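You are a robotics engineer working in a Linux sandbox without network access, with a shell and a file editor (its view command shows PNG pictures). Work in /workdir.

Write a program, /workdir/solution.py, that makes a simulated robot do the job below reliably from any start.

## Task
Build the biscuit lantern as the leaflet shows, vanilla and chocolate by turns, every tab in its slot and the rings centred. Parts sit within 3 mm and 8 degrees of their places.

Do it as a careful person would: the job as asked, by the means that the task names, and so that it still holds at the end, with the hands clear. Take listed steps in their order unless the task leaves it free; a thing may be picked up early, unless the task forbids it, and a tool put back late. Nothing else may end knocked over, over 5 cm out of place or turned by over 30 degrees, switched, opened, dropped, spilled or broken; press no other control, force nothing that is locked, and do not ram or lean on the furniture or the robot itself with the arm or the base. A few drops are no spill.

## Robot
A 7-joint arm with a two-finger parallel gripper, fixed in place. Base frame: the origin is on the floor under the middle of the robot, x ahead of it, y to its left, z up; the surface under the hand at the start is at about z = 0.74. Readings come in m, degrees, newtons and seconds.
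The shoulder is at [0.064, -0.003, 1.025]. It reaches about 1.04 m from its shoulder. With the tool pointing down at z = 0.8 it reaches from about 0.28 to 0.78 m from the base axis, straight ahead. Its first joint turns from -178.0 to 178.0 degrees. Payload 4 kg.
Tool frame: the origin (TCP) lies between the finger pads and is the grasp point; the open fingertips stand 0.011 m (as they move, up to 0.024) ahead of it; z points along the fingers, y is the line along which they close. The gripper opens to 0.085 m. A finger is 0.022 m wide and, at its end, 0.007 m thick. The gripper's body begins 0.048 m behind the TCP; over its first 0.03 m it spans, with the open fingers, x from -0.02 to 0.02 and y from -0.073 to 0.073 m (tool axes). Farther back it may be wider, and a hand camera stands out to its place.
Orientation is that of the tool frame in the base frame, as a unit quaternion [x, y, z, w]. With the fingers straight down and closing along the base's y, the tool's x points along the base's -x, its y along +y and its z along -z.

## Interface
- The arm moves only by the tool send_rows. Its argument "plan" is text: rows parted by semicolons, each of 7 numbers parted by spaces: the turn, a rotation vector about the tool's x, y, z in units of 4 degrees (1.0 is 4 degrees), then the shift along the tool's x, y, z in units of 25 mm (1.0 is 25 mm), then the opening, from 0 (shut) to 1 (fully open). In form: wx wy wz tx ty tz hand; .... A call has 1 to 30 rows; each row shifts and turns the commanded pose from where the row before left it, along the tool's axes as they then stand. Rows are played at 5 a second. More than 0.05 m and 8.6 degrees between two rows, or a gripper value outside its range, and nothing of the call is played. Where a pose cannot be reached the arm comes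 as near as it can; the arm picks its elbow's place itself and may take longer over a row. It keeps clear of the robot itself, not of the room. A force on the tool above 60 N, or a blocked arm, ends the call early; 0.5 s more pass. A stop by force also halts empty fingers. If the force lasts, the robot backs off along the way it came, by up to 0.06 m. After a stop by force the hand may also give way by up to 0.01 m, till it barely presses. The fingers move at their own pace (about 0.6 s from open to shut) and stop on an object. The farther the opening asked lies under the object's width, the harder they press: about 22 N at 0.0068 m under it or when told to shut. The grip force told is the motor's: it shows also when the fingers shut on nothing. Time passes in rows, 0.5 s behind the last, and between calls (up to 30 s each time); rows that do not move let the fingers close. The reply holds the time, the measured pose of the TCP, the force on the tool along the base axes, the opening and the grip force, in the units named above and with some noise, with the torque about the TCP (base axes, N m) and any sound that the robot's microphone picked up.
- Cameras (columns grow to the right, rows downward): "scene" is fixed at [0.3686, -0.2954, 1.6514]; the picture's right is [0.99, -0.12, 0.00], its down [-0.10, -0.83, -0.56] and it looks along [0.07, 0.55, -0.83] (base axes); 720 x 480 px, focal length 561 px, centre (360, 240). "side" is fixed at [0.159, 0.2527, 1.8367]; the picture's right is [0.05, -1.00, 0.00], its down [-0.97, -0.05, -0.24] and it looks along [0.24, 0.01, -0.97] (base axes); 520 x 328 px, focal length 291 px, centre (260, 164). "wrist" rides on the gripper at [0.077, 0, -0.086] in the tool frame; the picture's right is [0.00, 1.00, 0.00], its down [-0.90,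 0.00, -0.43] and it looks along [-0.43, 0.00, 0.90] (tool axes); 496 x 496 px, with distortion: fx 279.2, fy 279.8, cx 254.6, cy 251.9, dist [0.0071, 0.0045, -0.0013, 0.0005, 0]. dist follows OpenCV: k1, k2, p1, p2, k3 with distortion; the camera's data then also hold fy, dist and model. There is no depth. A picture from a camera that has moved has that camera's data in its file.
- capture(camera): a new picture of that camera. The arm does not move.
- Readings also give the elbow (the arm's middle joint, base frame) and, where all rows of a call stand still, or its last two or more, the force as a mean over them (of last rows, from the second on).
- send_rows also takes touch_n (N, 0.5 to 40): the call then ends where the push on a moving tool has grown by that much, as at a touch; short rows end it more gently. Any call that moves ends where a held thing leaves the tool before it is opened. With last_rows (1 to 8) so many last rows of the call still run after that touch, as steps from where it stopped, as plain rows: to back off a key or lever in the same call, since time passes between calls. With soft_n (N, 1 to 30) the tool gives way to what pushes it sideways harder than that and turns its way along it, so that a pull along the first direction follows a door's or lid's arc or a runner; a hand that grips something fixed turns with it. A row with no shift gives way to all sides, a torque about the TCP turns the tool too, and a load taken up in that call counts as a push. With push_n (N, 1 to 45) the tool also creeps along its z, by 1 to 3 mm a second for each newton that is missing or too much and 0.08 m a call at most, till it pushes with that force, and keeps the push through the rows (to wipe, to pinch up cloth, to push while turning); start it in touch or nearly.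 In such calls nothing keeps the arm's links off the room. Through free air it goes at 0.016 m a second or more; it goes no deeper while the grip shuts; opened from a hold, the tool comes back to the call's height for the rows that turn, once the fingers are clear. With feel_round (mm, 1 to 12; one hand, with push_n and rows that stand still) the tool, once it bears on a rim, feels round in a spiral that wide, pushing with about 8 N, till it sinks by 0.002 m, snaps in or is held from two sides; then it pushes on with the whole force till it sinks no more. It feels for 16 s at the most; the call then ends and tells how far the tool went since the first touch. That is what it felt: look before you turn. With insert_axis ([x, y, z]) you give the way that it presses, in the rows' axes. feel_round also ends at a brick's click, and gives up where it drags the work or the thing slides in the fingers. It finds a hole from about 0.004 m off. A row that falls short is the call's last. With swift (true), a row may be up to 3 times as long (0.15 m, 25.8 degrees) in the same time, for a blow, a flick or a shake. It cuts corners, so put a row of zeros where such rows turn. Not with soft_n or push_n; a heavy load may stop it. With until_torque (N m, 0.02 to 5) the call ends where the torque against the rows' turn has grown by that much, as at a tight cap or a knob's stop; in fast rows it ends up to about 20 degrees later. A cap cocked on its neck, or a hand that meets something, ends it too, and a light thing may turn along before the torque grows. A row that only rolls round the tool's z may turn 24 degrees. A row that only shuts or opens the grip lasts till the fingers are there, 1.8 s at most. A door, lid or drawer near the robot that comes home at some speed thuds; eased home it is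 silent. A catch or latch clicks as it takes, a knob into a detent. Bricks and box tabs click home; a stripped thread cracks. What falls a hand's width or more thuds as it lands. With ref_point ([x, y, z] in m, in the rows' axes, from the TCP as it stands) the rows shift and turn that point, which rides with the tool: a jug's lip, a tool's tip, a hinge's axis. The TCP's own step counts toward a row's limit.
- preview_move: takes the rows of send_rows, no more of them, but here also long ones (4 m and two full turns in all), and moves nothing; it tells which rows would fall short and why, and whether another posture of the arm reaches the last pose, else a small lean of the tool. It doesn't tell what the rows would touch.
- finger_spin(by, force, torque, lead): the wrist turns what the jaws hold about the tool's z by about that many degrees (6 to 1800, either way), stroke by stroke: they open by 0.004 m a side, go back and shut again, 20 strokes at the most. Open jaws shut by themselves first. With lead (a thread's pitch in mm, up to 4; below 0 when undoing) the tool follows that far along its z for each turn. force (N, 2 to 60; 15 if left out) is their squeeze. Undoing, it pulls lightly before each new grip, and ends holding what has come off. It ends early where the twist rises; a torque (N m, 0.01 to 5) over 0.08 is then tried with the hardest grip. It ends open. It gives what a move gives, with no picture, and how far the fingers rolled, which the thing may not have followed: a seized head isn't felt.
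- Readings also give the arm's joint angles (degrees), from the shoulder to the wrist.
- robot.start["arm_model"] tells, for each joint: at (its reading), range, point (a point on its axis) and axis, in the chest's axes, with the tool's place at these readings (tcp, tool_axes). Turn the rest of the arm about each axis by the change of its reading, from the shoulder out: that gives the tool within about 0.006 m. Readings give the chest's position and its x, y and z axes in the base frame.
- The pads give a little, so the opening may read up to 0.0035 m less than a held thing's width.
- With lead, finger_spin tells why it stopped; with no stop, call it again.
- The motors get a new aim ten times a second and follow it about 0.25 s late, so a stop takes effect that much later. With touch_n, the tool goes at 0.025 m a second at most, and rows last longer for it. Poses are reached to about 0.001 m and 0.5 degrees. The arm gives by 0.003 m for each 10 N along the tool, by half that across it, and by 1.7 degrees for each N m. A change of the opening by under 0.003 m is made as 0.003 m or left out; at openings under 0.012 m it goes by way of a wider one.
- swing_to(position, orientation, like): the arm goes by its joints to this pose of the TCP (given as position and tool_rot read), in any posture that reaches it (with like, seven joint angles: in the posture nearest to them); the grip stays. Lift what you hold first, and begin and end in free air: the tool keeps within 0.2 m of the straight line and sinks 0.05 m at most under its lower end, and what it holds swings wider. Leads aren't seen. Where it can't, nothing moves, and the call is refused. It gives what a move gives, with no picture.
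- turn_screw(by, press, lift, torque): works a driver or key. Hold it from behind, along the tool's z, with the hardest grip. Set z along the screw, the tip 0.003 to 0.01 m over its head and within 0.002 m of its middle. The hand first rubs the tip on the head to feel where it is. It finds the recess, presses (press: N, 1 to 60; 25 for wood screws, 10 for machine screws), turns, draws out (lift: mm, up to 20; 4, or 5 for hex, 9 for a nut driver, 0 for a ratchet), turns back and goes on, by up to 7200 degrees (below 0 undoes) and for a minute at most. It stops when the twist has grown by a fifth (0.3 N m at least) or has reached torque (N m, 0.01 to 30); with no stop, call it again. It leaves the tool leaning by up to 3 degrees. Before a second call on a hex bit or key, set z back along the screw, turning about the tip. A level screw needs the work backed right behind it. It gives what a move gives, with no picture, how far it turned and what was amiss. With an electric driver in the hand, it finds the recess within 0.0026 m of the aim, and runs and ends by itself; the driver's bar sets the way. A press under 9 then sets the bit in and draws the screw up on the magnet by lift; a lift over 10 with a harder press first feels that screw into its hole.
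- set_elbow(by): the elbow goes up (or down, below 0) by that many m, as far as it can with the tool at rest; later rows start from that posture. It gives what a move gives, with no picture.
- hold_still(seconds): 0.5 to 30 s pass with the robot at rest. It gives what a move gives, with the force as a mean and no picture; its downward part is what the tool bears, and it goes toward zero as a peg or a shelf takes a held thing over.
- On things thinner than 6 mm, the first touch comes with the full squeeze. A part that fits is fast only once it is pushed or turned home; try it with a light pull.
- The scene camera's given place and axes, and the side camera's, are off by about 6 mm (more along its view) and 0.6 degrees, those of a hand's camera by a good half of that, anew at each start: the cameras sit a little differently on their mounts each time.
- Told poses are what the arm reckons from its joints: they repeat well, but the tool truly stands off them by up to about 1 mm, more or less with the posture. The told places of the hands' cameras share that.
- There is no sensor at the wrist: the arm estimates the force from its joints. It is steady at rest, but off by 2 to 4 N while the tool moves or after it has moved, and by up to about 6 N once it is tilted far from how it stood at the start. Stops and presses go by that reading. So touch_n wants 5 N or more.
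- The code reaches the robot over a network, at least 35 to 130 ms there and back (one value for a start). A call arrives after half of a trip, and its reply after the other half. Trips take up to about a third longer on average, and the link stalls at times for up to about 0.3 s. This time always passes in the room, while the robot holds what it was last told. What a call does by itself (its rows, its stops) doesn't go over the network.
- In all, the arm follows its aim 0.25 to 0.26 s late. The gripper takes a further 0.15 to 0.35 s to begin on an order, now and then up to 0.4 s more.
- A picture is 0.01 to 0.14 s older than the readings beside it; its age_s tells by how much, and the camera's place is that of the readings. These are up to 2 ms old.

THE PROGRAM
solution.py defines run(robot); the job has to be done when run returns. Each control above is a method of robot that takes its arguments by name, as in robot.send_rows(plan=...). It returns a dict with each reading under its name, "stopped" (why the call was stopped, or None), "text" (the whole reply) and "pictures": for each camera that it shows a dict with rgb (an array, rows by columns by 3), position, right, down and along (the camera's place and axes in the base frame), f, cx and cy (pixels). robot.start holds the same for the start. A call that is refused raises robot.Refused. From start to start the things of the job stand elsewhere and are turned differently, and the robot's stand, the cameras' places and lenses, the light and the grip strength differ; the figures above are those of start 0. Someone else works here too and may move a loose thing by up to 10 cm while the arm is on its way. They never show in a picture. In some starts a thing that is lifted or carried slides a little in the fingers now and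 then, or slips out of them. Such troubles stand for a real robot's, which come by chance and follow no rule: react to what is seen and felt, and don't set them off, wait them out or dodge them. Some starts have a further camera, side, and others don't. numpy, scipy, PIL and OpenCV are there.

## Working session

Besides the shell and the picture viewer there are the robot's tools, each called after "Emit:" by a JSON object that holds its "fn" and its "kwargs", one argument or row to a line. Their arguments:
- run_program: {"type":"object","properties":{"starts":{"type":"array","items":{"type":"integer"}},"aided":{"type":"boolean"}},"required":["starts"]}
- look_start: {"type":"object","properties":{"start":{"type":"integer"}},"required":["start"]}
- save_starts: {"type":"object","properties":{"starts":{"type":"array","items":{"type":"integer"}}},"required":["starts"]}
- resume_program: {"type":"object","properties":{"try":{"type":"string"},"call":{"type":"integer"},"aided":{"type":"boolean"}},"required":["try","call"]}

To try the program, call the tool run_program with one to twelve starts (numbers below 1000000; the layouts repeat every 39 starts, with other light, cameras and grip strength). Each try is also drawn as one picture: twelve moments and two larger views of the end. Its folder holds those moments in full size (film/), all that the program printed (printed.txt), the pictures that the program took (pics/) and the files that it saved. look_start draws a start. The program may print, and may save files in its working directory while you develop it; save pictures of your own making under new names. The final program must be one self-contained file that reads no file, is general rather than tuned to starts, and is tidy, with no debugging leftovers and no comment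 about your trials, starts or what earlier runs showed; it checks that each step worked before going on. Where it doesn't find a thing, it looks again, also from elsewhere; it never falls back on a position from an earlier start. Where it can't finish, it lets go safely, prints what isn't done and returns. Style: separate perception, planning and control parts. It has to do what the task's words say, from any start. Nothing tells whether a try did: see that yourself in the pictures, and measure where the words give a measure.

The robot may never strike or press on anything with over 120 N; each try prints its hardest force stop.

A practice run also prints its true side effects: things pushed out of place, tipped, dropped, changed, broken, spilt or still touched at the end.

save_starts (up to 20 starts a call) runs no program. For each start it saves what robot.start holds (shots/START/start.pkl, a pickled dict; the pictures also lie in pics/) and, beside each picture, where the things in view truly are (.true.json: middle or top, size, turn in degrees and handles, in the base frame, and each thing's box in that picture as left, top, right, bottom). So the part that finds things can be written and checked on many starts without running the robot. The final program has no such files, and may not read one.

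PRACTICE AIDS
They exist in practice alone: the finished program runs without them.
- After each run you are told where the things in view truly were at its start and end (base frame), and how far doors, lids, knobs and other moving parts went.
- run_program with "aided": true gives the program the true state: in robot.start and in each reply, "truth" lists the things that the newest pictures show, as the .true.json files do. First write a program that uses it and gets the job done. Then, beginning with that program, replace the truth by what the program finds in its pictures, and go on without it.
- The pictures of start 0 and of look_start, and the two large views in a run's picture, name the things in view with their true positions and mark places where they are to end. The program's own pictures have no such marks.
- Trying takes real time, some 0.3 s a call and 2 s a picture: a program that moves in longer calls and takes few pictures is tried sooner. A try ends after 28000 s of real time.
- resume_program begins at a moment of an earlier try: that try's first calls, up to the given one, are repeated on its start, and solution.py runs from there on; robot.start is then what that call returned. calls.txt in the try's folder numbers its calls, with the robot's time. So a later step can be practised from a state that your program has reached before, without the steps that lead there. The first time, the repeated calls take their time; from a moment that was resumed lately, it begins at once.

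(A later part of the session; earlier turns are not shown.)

```bash
cd /workdir; cat src/a_geometry.py src/b_solids.py src/c_parts.py
```

```text
"""Builds the biscuit lantern: candle, windows, roof, rings, leaves and finial, in the leaflet's order.

Parts of this file: geometry, shapes, perception, planning, control, and the job itself.
Lengths are in metres and angles in degrees unless said otherwise; poses are 4 x 4 matrices.
"""
import functools
import itertools

import cv2
import numpy as np
from scipy.spatial import ConvexHull
from scipy.spatial.transform import Rotation

# ======================================================================================================================
# Geometry
# ======================================================================================================================

MM = 0.001
UP = np.array([0.0, 0.0, 1.0])


def unit(v):
    v = np.asarray(v, float)
    return v / np.maximum(np.linalg.norm(v, axis=-1, keepdims=True), 1e-12)


def wrap(angle, period=360.0):
    return (angle + period / 2) % period - period / 2


def heading(angle):
    return np.array([np.cos(np.radians(angle)), np.sin(np.radians(angle)), 0.0])


def bearing(v):
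    return float(np.degrees(np.arctan2(v[1], v[0])))


def angle_between(a, b):
    return float(np.degrees(np.arccos(np.clip(unit(a) @ unit(b), -1, 1))))


def frame(position=(0, 0, 0), axes=None):
    pose = np.eye(4)
    pose[:3, 3] = position
    if axes is not None:
        pose[:3, :3] = axes
    return pose


def shift(x=0.0, y=0.0, z=0.0):
    return frame((x, y, z))


def turn(x=0.0, y=0.0, z=0.0):
    """The pose that turns by the rotation vector (x, y, z)."""
    return frame(axes=cv2.Rodrigues(np.radians([float(x), float(y), float(z)]))[0])


def turn_of(pose):
    return Rotation.from_matrix(pose[:3, :3]).as_rotvec(degrees=True)


def inverse(pose):
    return frame(-pose[:3, :3].T @ pose[:3, 3], pose[:3, :3].T)


def carry(pose, points):
    return np.asarray(points, float) @ pose[:3, :3].T + pose[:3, 3]


def raised(pose, height):
    return shift(z=height) @ pose


def nudged(pose, change):
    """The pose shifted by change[:3] and turned about its own origin by change[3:], both in the outer axes."""
    return frame(pose[:3, 3] + change[:3], turn(*change[3:6])[:3, :3] @ pose[:3, :3])


def difference(pose, other):
    """The change that nudges `other` into `pose`."""
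    return np.r_[pose[:3, 3] - other[:3, 3], turn_of(frame(axes=pose[:3, :3] @ other[:3, :3].T))]


def distance(pose, other):
    return float(np.linalg.norm(pose[:3, 3] - other[:3, 3]))


def tilt_of(pose):
    return angle_between(pose[:3, 2], UP)


def turn_onto(a, b):
    """The shortest turn that takes direction a to direction b."""
    axis = np.cross(a, b)
    if np.linalg.norm(axis) < 1e-9:
        axis = np.cross(a, [0.6, 0.8, 0.0] if abs(a[2]) > 0.5 else UP)
    return turn(*(unit(axis) * angle_between(a, b)))


def levelled(pose):
    """The same pose with its z axis set upright."""
    return frame(pose[:3, 3], turn_onto(pose[:3, 2], UP)[:3, :3] @ pose[:3, :3])


# ======================================================================================================================
# Shapes
# ======================================================================================================================

class Solid:
    """A lump with flat faces. A face is a list of loops: its outline, anticlockwise from outside, then its holes."""

    def __init__(self, faces):
        self.faces = [[np.asarray(loop, float) for loop in face] for face in faces]
        self.corners = np.unique(np.vstack([face[0] for face in self.faces]).round(7), axis=0)
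        self.planes = np.unique(ConvexHull(self.corners).equations.round(5), axis=0)

    def moved(self, pose):
        return Solid([[carry(pose, loop) for loop in face] for face in self.faces])

    def gap(self, points):
        """How far points lie outside the solid's hull, at least."""
        return (points @ self.planes[:, :3].T + self.planes[:, 3]).max(-1)

    def hides(self, eye, points):
        """Whether the solid's hull stands between the eye and each point."""
        normals, offsets = self.planes[:, :3], self.planes[:, 3]
        slope = (points - eye) @ normals.T
        cut = -(normals @ eye + offsets) / np.where(np.abs(slope) < 1e-12, 1e-12, slope)
        enter = np.where(slope < 0, cut, 0).max(1)
        leave = np.where(slope >= 0, cut, 1).min(1)
        return enter < np.minimum(leave, 0.995)

    def marks(self, spacing):
        """Points along the edges, each with the edge's direction and the normals of the faces left and right of it."""
        edges = {}
        for face in self.faces:
            normal = unit(np.cross(face[0], np.roll(face[0], -1, 0)).sum(0))
            for loop in face:
                for a, b in zip(loop, np.roll(loop, -1, 0)):
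                    key = tuple(sorted((tuple(a.round(6) + 0.0), tuple(b.round(6) + 0.0))))
                    edges.setdefault(key, []).append((a, b, normal))
        marks = []
        for sides in edges.values():
            if len(sides) == 2 and sides[0][2] @ sides[1][2] < 0.9995:
                (a, b, left), (_, _, right) = sides
                count = int(np.linalg.norm(b - a) / spacing + 0.8)
                marks += [np.r_[a + (b - a) * (k + 0.5) / count, unit(b - a), left, right] for k in range(count)]
        return np.array(marks)

    def skin(self, spacing):
        """Points spread over the faces."""
        points = [self.corners]
        for face in self.faces:
            origin = face[0][0]
            normal = unit(np.cross(face[0], np.roll(face[0], -1, 0)).sum(0))
            first = unit(face[0][1] - origin)
            axes = np.array([first, np.cross(normal, first)])
            loops = [((loop - origin) @ axes.T / MM).astype(np.float32) for loop in face]
            low, high = loops[0].min(0), loops[0].max(0)
            counts = np.ceil((high - low) * MM / spacing).astype(int)
            for cell in np.ndindex(*counts):
                spot = low + (high - low) * (np.array(cell) + 0.5) / counts
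                inside = [cv2.pointPolygonTest(loop, spot.tolist(), False) > 0 for loop in loops]
                if inside[0] and not any(inside[1:]):
                    points.append([origin + spot * MM @ axes])
        return np.vstack(points)


def walls(lower, upper):
    n = len(lower)
    return [[[lower[i], lower[(i + 1) % n], upper[(i + 1) % n], upper[i]]] for i in range(n)]


def at_height(outline, z):
    return np.c_[outline, np.full(len(outline), z)]


def circle(radius, count=32, start=0.0):
    angles = np.radians(start) + np.arange(count) * 2 * np.pi / count
    return np.c_[radius * np.cos(angles), radius * np.sin(angles)]


def rectangle(x0, x1, y0, y1):
    return np.array([[x0, y0], [x1, y0], [x1, y1], [x0, y1]], float)


def mirrored(half):
    """A symmetric outline from its right half, given from the foot up."""
    half = np.asarray(half, float)
    return np.vstack([half, (half[half[:, 0] > 0] * [-1, 1])[::-1]])


def loft(levels):
    """A solid through (anticlockwise outline, height) pairs in mm, from the foot up."""
    loops = [at_height(outline, z) * MM for outline, z in levels]
    faces = [[loops[0][::-1]], [loops[-1]]]
    for lower, upper in zip(loops, loops[1:]):
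        faces += walls(lower, upper)
    return Solid(faces)


def prism(outline, z0, z1, holes=()):
    """An upright prism, in mm. Of its holes only the upper rims count as edges."""
    lower, upper = at_height(outline, z0) * MM, at_height(outline, z1) * MM
    rims = [at_height(hole[::-1], z1) * MM for hole in holes]
    faces = [[upper] + rims, [lower[::-1]]] + walls(lower, upper)
    for rim in rims:
        faces += walls(rim - 0.1 * MM * UP, rim)
    return Solid(faces)


def box(x0, x1, y0, y1, z0, z1):
    return prism(rectangle(x0, x1, y0, y1), z0, z1)


def lathe(profile, count=24):
    """A round solid from (radius, height) pairs in mm."""
    return loft([(circle(radius, count), z) for radius, z in profile])


def slab(outline, thickness):
    """An upright plate, in mm: the outline lies in x and z, the thickness along y."""
    return prism(outline, -thickness / 2, thickness / 2).moved(turn(x=90))


class Shape:
    """A few solids that make one thing, its colour, and whether its edges are crisp or rounded."""

    def __init__(self, solids, colour=None, spacing=1.5 * MM, crisp=True):
        self.solids = solids
        self.colour = colour
        self.spacing = spacing
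        self.crisp = crisp
        self.corners = np.vstack([solid.corners for solid in solids])
        self.middle = (self.corners.min(0) + self.corners.max(0)) / 2
        self.radius = np.linalg.norm(self.corners - self.middle, axis=1).max()

    def marks(self):
        """For each solid, the marks of those edges that no other solid covers."""
        found = []
        for solid in self.solids:
            marks = solid.marks(self.spacing)
            for other in self.solids:
                marks = marks[(other is solid) | (other.gap(marks[:, :3]) > 0.05 * MM)]
            found.append(marks)
        return found

    def skin(self):
        return np.vstack([solid.skin(3 * self.spacing) for solid in self.solids] + [m[::2, :3] for m in self.marks])

    def gap(self, points):
        return np.min([solid.gap(points) for solid in self.solids], 0)

    def hides(self, eye, points, but=None):
        hidden = np.zeros(len(points), bool)
        for solid in self.solids:
            if solid is not but:
                hidden |= solid.hides(eye, points)
        return hidden


# The hand, in the tool's axes.

FULL_OPENING = 85 * MM
HALF_PAD = 11 * MM


def tip_ahead(opening):
    """How far the fingertips stand ahead of the TCP: they swing forward as they shut."""
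    return 11 * MM + np.sqrt((57.5 * MM) ** 2 - (opening / 2 - 5.6 * MM) ** 2) - 44 * MM


@functools.cache
def fingers_at(half_millimetres):
    y, tip = half_millimetres / 4, tip_ahead(half_millimetres / 2 * MM) / MM
    finger = [box(-11, 11, y, y + 7.5, tip - 38, tip),
              loft([(rectangle(-11, 11, y + 1, y + 21), tip - 42), (rectangle(-7.5, 7.5, y + 3, y + 13.5), tip - 6.5)]),
              loft([(rectangle(-20, 20, 7, 62 + y / 3.5), -72), (rectangle(-17, 17, y + 2, y + 30), tip - 40)])]
    return Shape(finger + [solid.moved(turn(z=180)) for solid in finger] + [box(-22, 22, -68, 68, -90, -64)])


def fingers_shape(opening):
    return fingers_at(round(min(opening, FULL_OPENING) / MM * 2))


@functools.cache
def hand_points(opening):
    return np.vstack([fingers_shape(opening).skin, WRIST.skin])


WRIST = Shape([lathe([(46, -300), (46, -95), (38, -78)], 12), box(-58, 0, -30, 30, -130, -84),
               box(30, 97, -26, 26, -126, -78), lathe([(78, -230), (78, -160)], 12)], spacing=3 * MM)


class Grip:
    """A way to hold a part: the tool's pose in the part's axes, the width held, and how much it is disliked."""

    def __init__(self, tool, width, slack, cost):
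        self.tool = tool
        self.width = width
        self.approach_opening = min(width + 2 * slack, FULL_OPENING)
        self.release_opening = min(width + 9 * MM, FULL_OPENING)
        self.cost = cost


def grips(closing, down, deepest, width, tilts, cost=0.0, slack=8.0):
    """Grips that close along `closing` and reach along `down` to the point `deepest` (mm), tilted by each of `tilts`."""
    closing, down = unit(closing), unit(down)
    side = np.cross(closing, down)
    found = []
    for tilt in tilts:
        cos, sin = np.cos(np.radians(tilt)), np.sin(np.radians(tilt))
        along = down * cos + side * sin
        tips = np.array(deepest) * MM + HALF_PAD * (side * cos * np.clip(tilt / 30, -1, 1) - down * abs(sin))
        tool = frame(tips - along * tip_ahead(width * MM), np.c_[np.cross(closing, along), closing, along])
        found += [Grip(tool @ turn(z=flip), width * MM, slack * MM, cost) for flip in (0, 180)]
    return found


# The parts. Each has z up as it stands in the lantern.

class Kind:
    """A kind of thing: its shape, the turns that leave it alike, the ways it can rest, and the ways to hold it.

    It sinks into its seat by `depth`, with `play` along its x and y; the hand keeps `berth` more away from it (all mm).
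    """

    def __init__(self, name, shape, turns=1, rests=(), holds=(), patches=(), depth=0, play=(1.2, 1.2), berth=0):
        self.name = name
        self.shape = shape
        self.depth = depth * MM
        self.play = np.array(play) * MM
        self.berth = berth * MM
        self.alike = [turn(z=360 * k / turns) for k in range(turns)]
        self.rests = [np.eye(4), *rests]
        self.grips = list(holds)
        self.patches = list(patches)
        self.colours = {shape.colour, *(colour for colour, _ in patches)} - {None}

    def probes(self):
        """A few points on the thing, by colour; a patch is a solid within which it has another colour."""
        coloured = [(self.shape.colour, solid) for solid in self.shape.solids if self.shape.colour] + self.patches
        points = {colour: [] for colour in self.colours}
        for k, (colour, solid) in enumerate(coloured):
            skin = solid.skin(self.shape.radius / 12)[len(solid.corners):]
            for other, patch in coloured[k + 1:]:
                skin = skin[(other == colour) | (patch.gap(skin) > 0.5 * MM)]
            points[colour] += list(skin)
        total = sum(map(len, points.values()))
        return [(colour, np.random.default_rng(0).permutation(found)[:12 + 70 * len(found) // total])
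                for colour, found in sorted(points.items())]


X, Y, Z = np.eye(3)
SMALL_TILTS = (0, -8, 8, -16, 16, -24, 24, -32, 32)
LARGE_TILTS = (-40, 40, -50, 50, -60, 60, -70, 70)
FLAT = [turn(x=90), turn(x=-90)]
ON_EDGE = [turn(y=90), turn(y=-90)]

SLOT_RADIUS = 48.25
WINDOW_HEIGHT = 80
BASE_THICKNESS = 12
ROOF_THICKNESS = 14
RING_THICKNESS = 11
BASE_ABOVE_TABLE = 24 * MM
TRAY_HEIGHT = 10 * MM
TAB_PLAY = (1.8, 0.6)


def hexagon(thickness, colour):
    slot = rectangle(SLOT_RADIUS - 4.15, SLOT_RADIUS + 4.15, -13.6, 13.6)
    slots = [carry(turn(z=60 * k), at_height(slot, 0))[:, :2] for k in range(6)]
    return Shape([prism(circle(71.6, 6, 30), -thickness, 0, slots + [circle(19.55)])], colour)


def tab(length):
    return slab(mirrored([(10.5, -length), (12.5, 2 - length), (12.5, 0)]), 7)


def window(colour, pane):
    body = box(-24, 24, -3.5, 3.5, 0, WINDOW_HEIGHT)
    shape = Shape([body, tab(11), tab(6).moved(shift(z=WINDOW_HEIGHT * MM) @ turn(y=180))], colour)
    holds = grips(Y, -Z, (0, 0, 58), 7, SMALL_TILTS) + grips(X, -Z, (0, 0, 55), 48, SMALL_TILTS + LARGE_TILTS[:2], 2.5)
    for side in (1, -1):
        holds += grips(Y, -Z, (12 * side, 0, 56), 7, (40 * side, 50 * side), 3)
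        holds += grips(X, side * Y, (0, 2.3 * side, 58), 48, [-side * tilt for tilt in (30, 40, 50, 60)], 3)
    glass = slab(mirrored([(13.2, 14), (13.2, 49), (10, 58), (0, 70)]), 7.2)
    return Kind(colour + " window", shape, 2, FLAT + ON_EDGE + [turn(y=180)], holds, [(pane, glass)], 11, TAB_PLAY)


def leaf(colour):
    shape = Shape([slab(mirrored([(17, 0), (17, 14), (15.7, 19), (8, 26.7), (0, 33.8)]), 7), tab(7)], colour, MM)
    holds = grips(X, -Z, (0, 0, 3.5), 34, SMALL_TILTS) + grips(Y, -Z, (0, 0, 12), 7, SMALL_TILTS + LARGE_TILTS[:4], 2)
    for side in (1, -1):
        holds += grips(X, -Z, (0, 5 * side, 3.5), 34, (0, -8 * side, -16 * side), 0.2)
        holds += grips(X, side * Y, (0, 2.3 * side, 8), 34, [-side * tilt for tilt in (30, 40, 50, 60)], 3)
    return Kind(colour + " leaf", shape, 2, FLAT + ON_EDGE + [turn(y=133), turn(y=-133)], holds, (), 7, TAB_PLAY)


def ring(name, colour, radius, hole):
    outline = circle(radius * np.where(np.arange(32) % 2, 1, 0.967))
    shape = Shape([prism(outline, -RING_THICKNESS, 0, [circle(hole)])], colour, crisp=False)
    return Kind(name + " ring", shape, 16, FLAT[:1], grips(Y, -Z, (0, 0, -9), radius * 1.962, SMALL_TILTS))


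def candle():
    flame = lathe([(3.2, 31), (4.2, 34.5), (2.6, 42), (0.5, 48)], 10)
    shape = Shape([lathe([(17, 0), (18.5, 1.5), (18.5, 29.5), (17, 31)]), flame], "white")
    holds = grips(Y, -Z, (0, 0, 15), 37, SMALL_TILTS + LARGE_TILTS)
    return Kind("candle", shape, 24, FLAT[:1] + [turn(x=24)], holds, [("gold", flame)], 12)


def finial():
    outer, inner = np.radians(np.linspace(-90, 59, 14)), np.radians(np.linspace(45, -90, 12)[1:])
    half = np.vstack([np.c_[16 * np.cos(outer), 29.5 + 16 * np.sin(outer)],
                      np.c_[11.7 * np.cos(inner), 34.9 + 11.7 * np.sin(inner)]])
    shape = Shape([lathe([(3, -16), (4.1, -14.5), (4.1, 0)], 12), lathe([(8.5, 0), (9, 1), (9, 13.5), (8, 15)]),
                   slab(mirrored(half.round(3)), 6.5)], "gold", MM)
    holds = grips(Y, -Z, (0, 0, 17), 6.5, SMALL_TILTS + LARGE_TILTS[:4], slack=10)
    for side, roll in itertools.product((1, -1), (0, -20, 20)):
        holds += grips(heading(roll), side * heading(roll + 90), (0, 3.5 * side, 29.5), 32,
                       [-side * tilt for tilt in (30, 40, 50, 60)], 3 + abs(roll) / 20)
    return Kind("finial", shape, 2, [turn(x=90) @ turn(z=roll) for roll in (0, -20, 20, 90)], holds, (), 16)


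FLAVOURS = ("vanilla", "chocolate")
PLATE_RIM = [box(66, 74, -14, 14, -9, -8).moved(turn(z=60 * k)) for k in range(6)]
BASE = Kind("base", hexagon(BASE_THICKNESS - 1, "chocolate"), 6, patches=[("blue", solid) for solid in PLATE_RIM])
PLATE = Kind("plate", Shape([prism(circle(80, 16), -24, -11)], spacing=4 * MM))
ROOF = Kind("roof", hexagon(ROOF_THICKNESS, "vanilla"), 6, holds=grips(X, -Z, (39.1, 0, -12), 45.8, SMALL_TILTS[:5]),
            depth=6, play=(0.6, 0.6))
WINDOWS = {"vanilla": window("vanilla", "red"), "chocolate": window("chocolate", "gold")}
LEAVES = {flavour: leaf(flavour) for flavour in FLAVOURS}
RINGS = [ring("largest", "chocolate", 41, 17), ring("large", "vanilla", 35.5, 14.5),
         ring("middle", "chocolate", 28.8, 12), ring("small", "vanilla", 22, 8.8), ring("smallest", "chocolate", 14.8, 5.5)]
CANDLE = candle()
FINIAL = finial()


# The rack holds windows and leaves upright in sockets. Its y points to the back of the table, its z = 0 on the table.

RACK_ROWS = [(WINDOWS["vanilla"], 98.7), (WINDOWS["chocolate"], 33.7), (LEAVES["chocolate"], -36.3), (LEAVES["vanilla"], -96.3)]
RACK_PLACES = [(kind, shift(x * MM, y * MM, 22 * MM)) for kind, y in RACK_ROWS for x in (-85, 0, 85)]
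RACK = Kind("rack", Shape([box(-139, 139, -185, 133, 0, 10)], spacing=4 * MM),
            patches=[(colour, solid.moved(place)) for kind, place in RACK_PLACES
                     for colour, solid in [(kind.shape.colour, kind.shape.solids[0])] + kind.patches])
SOCKET = Kind("socket", Shape([prism(rectangle(-18.5, 18.5, -9, 9), -12, 0, [rectangle(-13.6, 13.6, -4.2, 4.2)])]), 2)
HOLDER = Kind("holder", Shape([prism(circle(11, 16), -22, 0, [circle(4.8, 16)])]))
HOLDER_PLACE = shift(45 * MM, -156.4 * MM, 32 * MM)
LEAFLET = Kind("leaflet", Shape([box(-201, 201, 0, 1, 0, 293).moved(turn(x=-25))], "white", 5 * MM), berth=20)
```

```bash
cd /workdir; cat src/d_vision.py
```

```text
# ======================================================================================================================
# Perception: pictures and model fitting
# ======================================================================================================================

def ramp(values, low, high):
    return np.clip((values - low) / (high - low), 0, 1)


class Camera:
    """What has been learnt about one camera: the error of its told place, and its colour cast."""

    def __init__(self):
        self.correction = np.eye(4)
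        self.casts = []

    def colour_maps(self, rgb):
        """How much each pixel looks like each colour of the kit, from 0 to 1, whatever the light."""
        red, green, blue = np.moveaxis(np.log(cv2.GaussianBlur(rgb, (0, 0), 1.0) + 8), -1, 0)
        light = (red + green + blue) / 3
        flavour, warmth = red - 1.8 * green + 0.8 * blue, red - blue
        lit = light > np.percentile(light, 40)
        if len(self.casts) < 9:
            self.casts.append(np.median(flavour[lit]))
        flavour, warmth, light = flavour - np.median(self.casts), warmth - np.median(warmth[lit]), light - np.median(light[lit])
        vanilla = ramp(-flavour, 0.07, 0.17) * ramp(warmth, -0.55, -0.35)
        return {"chocolate": ramp(flavour, 0.09, 0.2) * ramp(flavour, 0.9, 0.65),
                "vanilla": vanilla,
                "gold": ramp(-flavour, 0.17, 0.37) * vanilla,
                "red": ramp(flavour, 0.45, 0.7),
                "blue": ramp(-warmth, 0.6, 1.0),
                "white": ramp(light, 0.1, 0.35) * (1 - vanilla) * ramp(warmth, 0.3, 0.1)}


class View:
    """One picture, with its camera's data and, for the hand's camera, the state of the hand."""

    def __init__(self, picture, camera=None, tool=None, opening=None):
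        self.rgb = np.asarray(picture["rgb"], np.float32)
        self.size = np.array(self.rgb.shape[1::-1])
        self.focal = np.array([picture["f"], picture.get("fy", picture["f"])])
        self.centre = np.array([picture["cx"], picture["cy"]]) - 0.5
        self.lens = np.asarray(picture.get("dist", np.zeros(5)), float)
        axes = np.c_[picture["right"], picture["down"], picture["along"]]
        self.told = frame(picture["position"], Rotation.from_matrix(axes).as_matrix())
        self.camera = camera or Camera()
        self.tool = tool
        self.opening = opening
        self.smooth = cv2.GaussianBlur(self.rgb, (0, 0), 0.6)
        self.colours = self.camera.colour_maps(self.rgb)
        self.tints = {}

    @property
    def pose(self):
        return self.told @ self.camera.correction

    def pixels(self, points):
        """Pixels of points given in the camera's axes."""
        x, y = np.moveaxis(points[..., :2] / np.maximum(points[..., 2:], 0.01), -1, 0)
        k1, k2, p1, p2, k3 = self.lens
        r2 = np.minimum(x * x + y * y, 3.0)
        scale = 1 + r2 * (k1 + r2 * (k2 + r2 * k3))
        u = x * scale + 2 * p1 * x * y + p2 * (r2 + 2 * x * x)
        v = y * scale + 2 * p2 * x * y + p1 * (r2 + 2 * y * y)
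        return np.stack([u, v], -1) * self.focal + self.centre

    def project(self, points):
        return self.pixels(carry(inverse(self.pose), points))

    def rays(self, pixels):
        matrix = np.array([[self.focal[0], 0, self.centre[0]], [0, self.focal[1], self.centre[1]], [0, 0, 1]])
        flat = cv2.undistortPoints(np.asarray(pixels, float).reshape(-1, 1, 2), matrix, self.lens).reshape(-1, 2)
        return unit(np.c_[flat, np.ones(len(flat))] @ self.pose[:3, :3].T)

    def on_level(self, pixels, z):
        """Where the rays of these pixels meet the level z."""
        rays, eye = self.rays(pixels), self.pose[:3, 3]
        return eye + rays * (z - eye[2]) / np.minimum(rays[:, 2:], -1e-3)

    def shows(self, pixels, margin=0):
        return np.all((pixels >= margin) & (pixels <= self.size - 1 - margin), axis=-1)

    def tinted(self, colours):
        """How much each pixel is at or beside any of these colours."""
        key = frozenset(colours)
        if key not in self.tints:
            self.tints[key] = cv2.dilate(np.max([self.colours[colour] for colour in colours], 0), np.ones((5, 5)))
        return self.tints[key]

    def hand(self):
        """The hand as a thing that blocks this view: a list of (shape, pose)."""
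        return [] if self.tool is None else [(fingers_shape(self.opening), self.tool)]

    def silhouette(self, shape, pose):
        """The pixels that a shape covers, holes and hollows included."""
        mask = np.zeros(self.rgb.shape[:2], np.uint8)
        for solid in shape.solids:
            corners = carry(inverse(self.pose) @ pose, solid.corners)
            if corners[:, 2].min() > 0.005:
                cv2.fillConvexPoly(mask, cv2.convexHull(self.pixels(corners).clip(-3000, 3000).round().astype(np.int32)), 1)
        return mask


def sample(image, pixels):
    flat = np.asarray(pixels, np.float32).reshape(-1, 2)
    rows = -(-len(flat) // 1000)
    grid = np.resize(flat, (rows, 1000, 2))
    values = cv2.remap(image, grid, None, cv2.INTER_LINEAR, borderMode=cv2.BORDER_REPLICATE)
    return values.reshape((rows * 1000,) + image.shape[2:])[:len(flat)].reshape(pixels.shape[:-1] + image.shape[2:])


def in_sight(view, points, blockers):
    """Which points (base frame) the view shows past the blockers, a list of (shape, pose)."""
    eye = view.pose[:3, 3]
    local = carry(inverse(view.pose), points)
    seen = (local[:, 2] > 0.02) & view.shows(view.pixels(local), 4)
    rays = unit(points - eye)
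    for shape, pose in blockers:
        middle = carry(pose, shape.middle) - eye
        near = seen & (middle @ middle - (rays @ middle) ** 2 < shape.radius ** 2)
        if near.any():
            back = inverse(pose)
            seen[near] = ~shape.hides(carry(back, eye), carry(back, points[near]))
    return seen


def outline_marks(view, shape, pose, blockers, creases):
    """The shape's edge marks that the view should show: points, directions, and which of them lie on its outline."""
    eye = carry(inverse(pose), view.pose[:3, 3])
    found = []
    for solid, marks in zip(shape.solids, shape.marks):
        points, along, left, right = np.split(marks, 4, 1)
        towards = unit(eye - points)
        facing = np.c_[(left * towards).sum(1), (right * towards).sum(1)]
        rim = facing[:, 0] * facing[:, 1] < 0
        sharp = (left * right).sum(1) < 0.6
        keep = rim | (sharp & (facing.min(1) > 0.12) & creases & shape.crisp)
        keep &= ~sharp | (facing.max(1) > 0.12)
        keep &= np.abs((along * towards).sum(1)) < 0.95
        keep[keep] = ~shape.hides(eye, points[keep], but=solid)
        found.append(np.c_[points, along * np.where(facing[:, :1] > 0, 1, -1), rim][keep])
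    found = np.vstack(found)
    found = found[in_sight(view, carry(pose, found[:, :3]), blockers)]
    return found[:, :3], found[:, 3:6], found[:, 6] > 0


class Sighting:
    """The edges of one shape in one view: where the model puts them and where the picture has them."""

    def __init__(self, view, shape, pose, blockers, reach):
        self.view = view
        self.points, along, self.rim = outline_marks(view, shape, pose, blockers, creases=reach < 5)
        self.count = len(self.points)
        if self.count:
            self._search(shape, pose, along, reach)

    def _search(self, shape, pose, along, reach):
        view, step = self.view, 0.5
        self.expected = view.project(carry(pose, self.points))
        tangent = unit(view.project(carry(pose, self.points + along * 0.1 * MM)) - self.expected)
        self.normal = np.c_[-tangent[:, 1], tangent[:, 0]]
        offsets = np.arange(-reach - 3, reach + 3.01, step)
        line = self.expected[:, None] + offsets[:, None] * self.normal[:, None]
        profile = np.mean([sample(view.smooth, line + side * tangent[:, None]) for side in (-1, 0, 1)], 0)
        contrast = np.linalg.norm(np.gradient(profile, step, axis=1), axis=2)
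        merit = np.minimum(contrast / (profile.mean(2) + 30) / 0.08, 4) ** 0.5
        self.bounds = np.zeros(0)
        if shape.colour:
            inside = sample(view.colours[shape.colour], line)
            drop = np.roll(inside, 4, 1) - np.roll(inside, -4, 1)
            self.bounds = drop[self.rim, len(offsets) // 2]
            merit *= np.where(self.rim[:, None], np.clip(0.35 + drop, 0.05, 1), 0.5)
        peak = (contrast >= np.roll(contrast, 1, 1)) & (contrast > np.roll(contrast, -1, 1)) & (contrast > 1.5)
        merit *= peak & (np.abs(offsets) <= reach)
        best = (merit * np.exp(-0.5 * (offsets / (0.7 * reach)) ** 2)).argmax(1).clip(1, len(offsets) - 2)
        rows = np.arange(self.count)
        before, at, after = (contrast[rows, best + k] for k in (-1, 0, 1))
        fine = np.clip(0.5 * (before - after) / np.minimum(before - 2 * at + after, -1e-6), -0.5, 0.5)
        self.offset = offsets[best] + fine * step
        self.weight = np.minimum(merit[rows, best], 1.0)

    def errors(self, placing):
        """How far (px) the found edges lie outside the model's, were the shape at `placing` in the camera's axes."""
        moved = self.view.pixels(carry(placing, self.points)) - self.expected
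        return self.offset - (moved * self.normal).sum(1)


class Fit:
    """The result of an alignment.

    support is the share of the models' edges that the pictures bear out; outline tells how sharply the things' colours
    end where their outlines should be. Both run from 0 to 1.
    """

    def __init__(self, values, support=0.0, outline=0.0):
        self.values = values
        self.support = support
        self.outline = outline


def align(subjects, spread, reaches):
    """Finds the values that lay the models' edges on the pictures' edges.

    subjects(values) lists (view, shape, pose, blockers); spread is how far each value may be from zero.
    """
    spread = np.asarray(spread, float)
    values = np.zeros(len(spread))

    def placings(at):
        return [inverse(view.pose) @ pose for view, _, pose, _ in subjects(at)]

    for reach in reaches:
        sightings = [Sighting(*subject, reach) for subject in subjects(values)]
        used = [k for k, sighting in enumerate(sightings) if sighting.count]
        if not used:
            return Fit(values)

        def errors(at):
            placed = placings(at)
            return np.concatenate([sightings[k].errors(placed[k]) for k in used])

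        weight = np.concatenate([sightings[k].weight for k in used])
        base = errors(values)
        slopes = np.array([(base - errors(values + step)) / 1e-3 for step in np.diag(spread) * 1e-3]).T
        change = np.zeros(len(values))
        for scale in np.geomspace(reach, max(reach / 5, 0.5), 6):
            left = base - slopes @ change
            trust = weight / (1 + (left / scale) ** 2) ** 2 / (4 * max(scale, 0.5) ** 2)
            system = slopes.T @ (slopes * trust[:, None]) + np.eye(len(values))
            change = np.linalg.solve(system, slopes.T @ (trust * base) - values / spread)
        values = values + change * spread
    borne_out = np.exp(-(errors(values) / 1.2) ** 2) * ramp(weight, 0.05, 0.3)
    bounds = np.concatenate([sightings[k].bounds for k in used])
    return Fit(values, borne_out.sum() / max(len(borne_out), 60), max(bounds.sum(), 0) / max(len(bounds), 40))
```

```bash
cd /workdir; cat src/e_search.py
```

```text
# ======================================================================================================================
# Perception: finding things
# ======================================================================================================================

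SURE = 0.6
LIKELY = 0.42
ROBOT_RADIUS = 0.17


class Thing:
    """A thing of some kind, its pose where that is known, and other poses at which it may be."""

    def __init__(self, kind, pose=None):
        self.kind = kind
        self.shape = kind.shape
        self.pose = pose
        self.leads = []

    @property
    def middle(self):
        return carry(self.pose, self.shape.middle)

    @property
    def foot(self):
        return carry(self.pose, self.shape.corners)[:, 2].min()


class Evidence:
    """Where some views show a kind's colours that no known thing accounts for."""

    def __init__(self, kind, views, known):
        self.kind = kind
        self.views = views
        self.maps = []
        for view in views:
            free = np.ones(view.rgb.shape[:2], np.float32)
            for thing in known:
                if thing.shape.colour:
                    coloured = view.tinted(thing.kind.colours) if thing.kind is not LEAFLET else 1
                    free *= 1 - coloured * cv2.dilate(view.silhouette(thing.shape, thing.pose), np.ones((7, 7)))
            for shape, pose in view.hand():
                free *= 1 - cv2.dilate(view.silhouette(shape, pose), np.ones((9, 9)))
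            free[[0, -1]] = free[:, [0, -1]] = 0
            self.maps.append({colour: np.dstack([view.colours[colour] * free, free]) for colour in kind.colours})

    def share(self, colour, points):
        """For groups of points (last but one axis), the share that falls on the colour, over all views."""
        total = np.zeros(points.shape[:-2] + (2,))
        for view, maps in zip(self.views, self.maps):
            back = inverse(view.pose)
            ahead = carry(back, points[..., 0, :])
            near = (ahead[..., 2] > 0.03) & view.shows(view.pixels(ahead), -150)
            if near.any():
                total[near] += sample(maps[colour], view.pixels(carry(back, points[near]))).mean(-2)
        return total[..., 0] / (total[..., 1] + 0.15 * len(self.views) ** 0.7)

    def score(self, poses):
        """How well the kind lies on its colours at each of these poses."""
        poses = np.asarray(poses)
        shares = [self.share(colour, np.einsum("nij,mj->nmi", poses[:, :3, :3], points) + poses[:, None, :3, 3])
                  for colour, points in self.kind.probes]
        return np.average(shares, 0, [len(points) for _, points in self.kind.probes])

    def seeds(self, colour, radius, levels, around, within):
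        """The likeliest spots for a patch of this colour and size, near a point and at these heights."""
        cell = max(3 * MM, radius / 12)
        steps = np.arange(-within, within, cell)
        grid = np.stack(np.meshgrid(steps, steps, indexing="ij"), -1) + around[:2]
        size = int(radius / cell) | 1
        found = []
        for z in levels:
            spots = np.dstack([grid, np.full(grid.shape[:2], z)])
            share = self.share(colour, spots[:, :, None]) ** 2
            share = cv2.GaussianBlur(share, (0, 0), size / 2) - cv2.GaussianBlur(share, (0, 0), size * 1.2)
            peaks = (share == cv2.dilate(share, np.ones((2 * size + 1,) * 2))) & (share > 0.01)
            peaks &= (np.hypot(*np.meshgrid(steps, steps)) < within) & (np.linalg.norm(grid, axis=2) > ROBOT_RADIUS)
            found += zip(share[peaks], spots[peaks])
        seeds = []
        for _, spot in sorted(found, key=lambda peak: -peak[0]):
            if all(np.linalg.norm(spot - seed) > radius for seed in seeds):
                seeds.append(spot)
        return seeds[:5]

    def swarm(self, seed, rest, floors, rng):
        """The best pose near the seed: resting in one way on one of the floors, or, with no rest given, in any way."""
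        shape, count = self.kind.shape, 1500 if rest is None else 300
        middles = seed + rng.normal(0, shape.radius * 0.4, (count, 3))
        if rest is None:
            axes = Rotation.random(count, rng).as_matrix()
            freedom = np.ones(6)
        else:
            axes = Rotation.from_euler("z", rng.uniform(0, 2 * np.pi, (count, 1))).as_matrix() @ rest[:3, :3]
            middles[:, 2] = rng.choice(floors, count) - ((shape.corners - shape.middle) @ rest[2, :3]).min()
            freedom = np.array([1, 1, 0, 0, 0, 1.0])
        poses = np.tile(np.eye(4), (count, 1, 1))
        for step in np.geomspace(0.2, 0.015, 7):
            poses[:, :3, :3], poses[:, :3, 3] = axes, middles - axes @ shape.middle
            scores = self.score(poses)
            best = np.argsort(-scores)[np.arange(count) % (count // 12)]
            change = rng.normal(0, step, (count, 6)) * freedom
            change[:count // 12] = 0
            axes = Rotation.from_rotvec(change[:, 3:] * 1.5).as_matrix() @ axes[best]
            middles = middles[best] + change[:, :3] * shape.radius
        return scores.max(), poses[scores.argmax()]

    def confidence(self, pose, fit):
        return float(np.cbrt(fit.support * fit.outline * self.score([pose])[0]))


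def spread(across, up, tilt, yaw):
    """How unsure a pose is, in mm and degrees."""
    return np.array([across * MM, across * MM, up * MM, tilt, tilt, yaw])


class Scene:
    """What is known about the table and the things on it."""

    def __init__(self):
        self.table = 0.74
        self.rng = np.random.default_rng(1)
        self.things = []
        self.base, self.plate, self.rack, self.holder, self.leaflet = map(self.add, (BASE, PLATE, RACK, HOLDER, LEAFLET))
        self.sockets = [self.add(SOCKET) for _ in RACK_PLACES]
        self.racked = [self.add(kind) for kind, _ in RACK_PLACES]
        self.parts = self.racked + [self.add(kind) for kind in [ROOF, FINIAL, CANDLE, *RINGS]]
        self.lantern = [self.base, self.plate]

    def add(self, kind):
        self.things.append(Thing(kind))
        return self.things[-1]

    def known(self, *but):
        return [thing for thing in self.things if thing.pose is not None and thing not in but]

    def loose(self, kind=None):
        return [part for part in self.parts if part not in self.lantern and kind in (None, part.kind)]

    def blockers(self, view, *but):
        return view.hand() + [(thing.shape, thing.pose) for thing in self.known(*but) if thing is not self.leaflet]

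    def floors(self, around, within):
        """The levels on which a thing may lie near a point."""
        tops = [thing.pose[2, 3] for thing in self.lantern if thing.kind in (BASE, ROOF) and thing.pose is not None
                and np.linalg.norm((thing.pose[:3, 3] - around)[:2]) < within + 0.07]
        return [self.table, self.table + TRAY_HEIGHT] + tops

    def gaps(self, points, *but):
        """How far each point is from the known things, up to 30 mm."""
        gaps = np.full(len(points), 30 * MM)
        for thing in self.known(*but):
            near = ((points - thing.middle) ** 2).sum(1) < (thing.shape.radius + 30 * MM + thing.kind.berth) ** 2
            if near.any():
                gap = thing.shape.gap(carry(inverse(thing.pose), points[near])) - thing.kind.berth
                gaps[near] = np.minimum(gaps[near], gap)
        return gaps

    # One thing

    def fit(self, thing, pose, views, unsure, reaches):
        """The thing's pose near the given one that agrees best with the views' edges, and that fit."""
        pivot = shift(*thing.shape.middle)
        blockers = [self.blockers(view, thing) for view in views]

        def posed(values):
            return nudged(pose @ pivot, values) @ inverse(pivot)

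        fit = align(lambda values: [(view, thing.shape, posed(values), blocked) for view, blocked in zip(views, blockers)],
                    unsure, reaches)
        return posed(fit.values), fit

    def refine(self, thing, pose, views, unsure=spread(6, 4, 10, 12)):
        """A free fit, or a level one where that agrees as well with the views."""
        free = self.fit(thing, pose, views, unsure, (8, 5, 3, 2, 2))
        if tilt_of(free[0]) > 9:
            return free
        pivot = shift(*thing.shape.middle)
        level = levelled(free[0] @ pivot) @ inverse(pivot)
        foot = carry(level, thing.shape.corners)[:, 2].min()
        floor = min(self.floors(level[:3, 3], 0), key=lambda z: abs(z - foot))
        lies = abs(floor - foot) < 3 * MM and thing not in self.racked + self.lantern
        level = self.fit(thing, raised(level, (floor - foot) * lies), views, spread(2, 0.5 if lies else 2, 0.01, 8), (3, 2, 2))
        return level if level[1].support > free[1].support - 0.08 else free

    def search(self, thing, views, around, within, fallen=False):
        """Places where the views may show the thing: a list of (confidence, pose), the best first."""
        evidence = Evidence(thing.kind, views, self.known(thing))
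        floors = self.floors(around, within) if fallen else [self.table + TRAY_HEIGHT, self.table]
        levels = [floor + rise for floor in floors for rise in {5 * MM, np.clip(thing.shape.middle[2], 5 * MM, 35 * MM)}]
        found = []
        for seed in evidence.seeds(thing.shape.colour, thing.shape.radius, levels, around, within):
            guesses = [evidence.swarm(seed, rest, floors, self.rng) for rest in thing.kind.rests + [None] * 3 * fallen]
            guesses.sort(key=lambda guess: -guess[0])
            fits = [self.refine(thing, pose, views) for score, pose in guesses[:4] if score > max(0.25, guesses[0][0] - 0.15)]
            found += sorted(((evidence.confidence(*fit), fit[0]) for fit in fits), key=lambda lead: -lead[0])[:1]
        return sorted(found, key=lambda lead: -lead[0])

    def track(self, thing, views):
        """Brings a loose thing's pose up to date from close views. Tells whether they show it."""
        pose, fit = self.refine(thing, thing.pose, views)
        confidence = Evidence(thing.kind, views, self.known(thing)).confidence(pose, fit)
        if confidence < SURE or fit.support < 0.7:
            for other, lead in self.search(thing, views, thing.middle, 0.12)[:1]:
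                if other > confidence + 0.03:
                    confidence, pose = other, lead
        if confidence > LIKELY:
            thing.pose = nearest_alike(thing.kind, pose, thing.pose)
        return confidence > LIKELY

    def find(self, thing, views, around, within, fallen=False, least=LIKELY - 0.07):
        """Searches the views for a thing and keeps the likeliest places. Tells whether there is any."""
        leads = [pose for confidence, pose in self.search(thing, views, around, within, fallen) if confidence > least]
        thing.pose, *thing.leads = leads or [None]
        return bool(leads)

    # Groups of things

    def fit_group(self, things, views, unsure, reaches, held=()):
        """The common move that lays some things on the views' edges, and that fit."""
        pivot = frame(things[0].pose[:3, 3])
        blockers = {(view, thing): self.blockers(view, thing) + [(shape, view.tool @ pose) for shape, pose in held]
                    for view in views for thing in things}

        def move(values):
            return nudged(pivot, values) @ inverse(pivot)

        fit = align(lambda values: [(view, thing.shape, move(values) @ thing.pose, blocked)
                                    for (view, thing), blocked in blockers.items()], unsure, reaches)
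        return move(fit.values), fit

    def move_lantern(self, move):
        for thing in self.lantern:
            thing.pose = move @ thing.pose

    def find_base(self, views, around, within):
        """Finds the base, wherever it was before, and moves what stands on it along."""
        evidence = Evidence(BASE, views, [])
        height = self.table + BASE_ABOVE_TABLE
        old = [thing.pose for thing in self.lantern]
        for thing in self.lantern:
            thing.pose = None
        found = []
        for seed in evidence.seeds("chocolate", BASE.shape.radius, [height], around, within):
            guess = evidence.swarm(seed, np.eye(4), [height + BASE.shape.corners[:, 2].min()], self.rng)[1]
            pose, fit = self.fit(self.base, guess, views, spread(8, 6, 0.01, 12), (10, 7, 5, 3, 2))
            found.append((evidence.confidence(pose, fit), pose))
        confidence, pose = max(found, key=lambda lead: lead[0], default=(0, None))
        for thing, before in zip(self.lantern, old):
            thing.pose = before
        if confidence < LIKELY - 0.07:
            return False
        if old[0] is None:
            self.base.pose = self.plate.pose = pose
        else:
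            self.move_lantern(nearest_alike(BASE, pose, old[0]) @ inverse(old[0]))
        return True

    def calibrate(self, camera, views, height_known):
        """Finds where the hand's camera truly sits, and the base with it, from views of the base."""
        told, pose = camera.correction, self.base.pose
        if not height_known:
            pose = raised(pose, self.table + BASE_ABOVE_TABLE - pose[2, 3])

        def subjects(values):
            camera.correction = told @ nudged(np.eye(4), values[:6])
            return [(view, BASE.shape, nudged(pose, values[6:]), self.blockers(view, self.base)) for view in views]

        fit = align(subjects, np.r_[spread(4, 6, 0.5, 0.5), spread(8, 3 if height_known else 0.3, 0.01, 5)], (10, 6, 4, 3, 2, 2))
        self.base.pose = self.plate.pose = subjects(fit.values)[0][2]
        self.table = self.base.pose[2, 3] - BASE_ABOVE_TABLE
        return fit.support > 0.6

    def find_rack(self, views):
        """Finds the rack by its windows' panes, and notes which of its sockets hold a part."""
        evidence = Evidence(RACK, views, self.lantern)
        guesses = [] if self.rack.pose is None else [self.rack.pose]
        for kind in WINDOWS.values():
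            for seed in evidence.seeds(kind.patches[0][0], 15 * MM, [self.table + 60 * MM], self.base.middle, 0.6):
                guesses += [shift(seed[0], seed[1], self.table + place[2, 3]) @ turn(z=yaw) @ inverse(place)
                            for yaw in range(0, 360, 3) for other, place in RACK_PLACES if other is kind]
        if not guesses:
            return False
        guess = guesses[np.argmax(evidence.score(guesses))]
        fit = align(lambda values: [(view, kind.shape, nudged(guess, values) @ place, view.hand())
                                    for view in views for kind, place in RACK_PLACES], spread(8, 0.2, 0.01, 4), (8, 5, 3, 2))
        if fit.support < 0.45:
            return False
        self.rack.pose = nudged(guess, fit.values)
        self.holder.pose = self.rack.pose @ HOLDER_PLACE
        for socket, part, (_, place) in zip(self.sockets, self.racked, RACK_PLACES):
            socket.pose = self.rack.pose @ place
            if part not in self.lantern:
                part.pose = socket.pose
        return True

    def find_leaflet(self, views):
        """Finds the leaflet, which stands behind the base and faces the front."""
        evidence = Evidence(LEAFLET, views, [])
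        behind = frame(np.r_[self.base.pose[:2, 3], self.table], self.rack.pose[:3, :3])
        guesses = [behind @ shift(x, y) @ turn(z=yaw) for x in np.arange(-0.2, 0.2, 0.015)
                   for y in np.arange(0.1, 0.4, 0.015) for yaw in (-10, -5, 0, 5, 10)]
        rims = [evidence.score([guess @ shift(*step) for guess in guesses]) for step in ((0, -0.03), (0.03, 0), (-0.03, 0))]
        guess = guesses[np.argmax(evidence.score(guesses) - 0.15 * np.mean(rims, 0))]
        self.leaflet.pose = self.fit(self.leaflet, guess, views, spread(15, 0.1, 0.01, 5), (25, 15, 8, 4))[0]

    def follow(self, seat, views, held=()):
        """Brings a seat's pose up to date from views of its landmarks. Tells whether they show these."""
        move, fit = self.fit_group(seat.landmarks, views, spread(1.5, 1, 0.05, 0.7), (5, 3, 2, 2), held)
        if fit.support < 0.55:
            wide = self.fit_group(seat.landmarks, views, spread(8, 1, 0.05, 5), (20, 12, 7, 4, 2, 2), held)
            move, fit = wide if wide[1].support > fit.support + 0.15 else (move, fit)
        if fit.support > 0.4 and seat.host in self.lantern:
            self.move_lantern(move)
        elif fit.support > 0.4:
            seat.host.pose = move @ seat.host.pose
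        return fit.support > 0.4

    def seated(self, part, seat, views):
        """Measures a part that should be in its seat. Tells whether it is there, within the task's bounds."""
        pose, fit = self.refine(part, seat.pose, views, spread(2, 1.5, 2, 3))
        error = difference(pose @ shift(*part.shape.middle), seat.pose @ shift(*part.shape.middle))
        is_round = len(part.kind.alike) > 6
        angle = np.linalg.norm(error[3:5] if is_round else error[3:])
        there = fit.support > 0.45 and np.linalg.norm(error[:2]) < 2 * MM and abs(error[2]) < 2.5 * MM and angle < 6
        part.pose = frame(np.r_[pose[:2, 3], seat.pose[2, 3]], seat.pose[:3, :3]) if there and is_round else pose
        return there

    # A part in the hand

    def fit_held(self, thing, in_hand, view):
        """The pose of a held part in the tool's axes, and that fit. It can slide and turn between the pads."""
        blockers = self.blockers(view, thing)

        def attempt(start, unsure, reaches):
            fit = align(lambda values: [(view, thing.shape, view.tool @ nudged(np.eye(4), values) @ start, blockers)],
                        np.array(unsure) * ([MM] * 3 + [1] * 3), reaches)
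            return nudged(np.eye(4), fit.values) @ start, fit

        best = attempt(in_hand, (1, 0.6, 1, 0.7, 1.5, 0.7), (5, 3, 2, 2))
        if best[1].support < 0.75:
            for down, along, twist in itertools.product((0, 6), (0, -5, 5), (0, -10, 10)):
                start = shift(along * MM, 0, down * MM) @ turn(y=twist) @ in_hand
                other = attempt(start, (4, 0.8, 4, 1.5, 6, 1.5), (12, 7, 4, 2, 2))
                if other[1].support > best[1].support + 0.05:
                    best = other
        return best


def nearest_alike(kind, pose, other):
    """Of the poses in which a thing looks the same, the one that is turned least from `other`."""
    return max((pose @ alike for alike in kind.alike), key=lambda same: np.trace(same[:3, :3].T @ other[:3, :3]))
```

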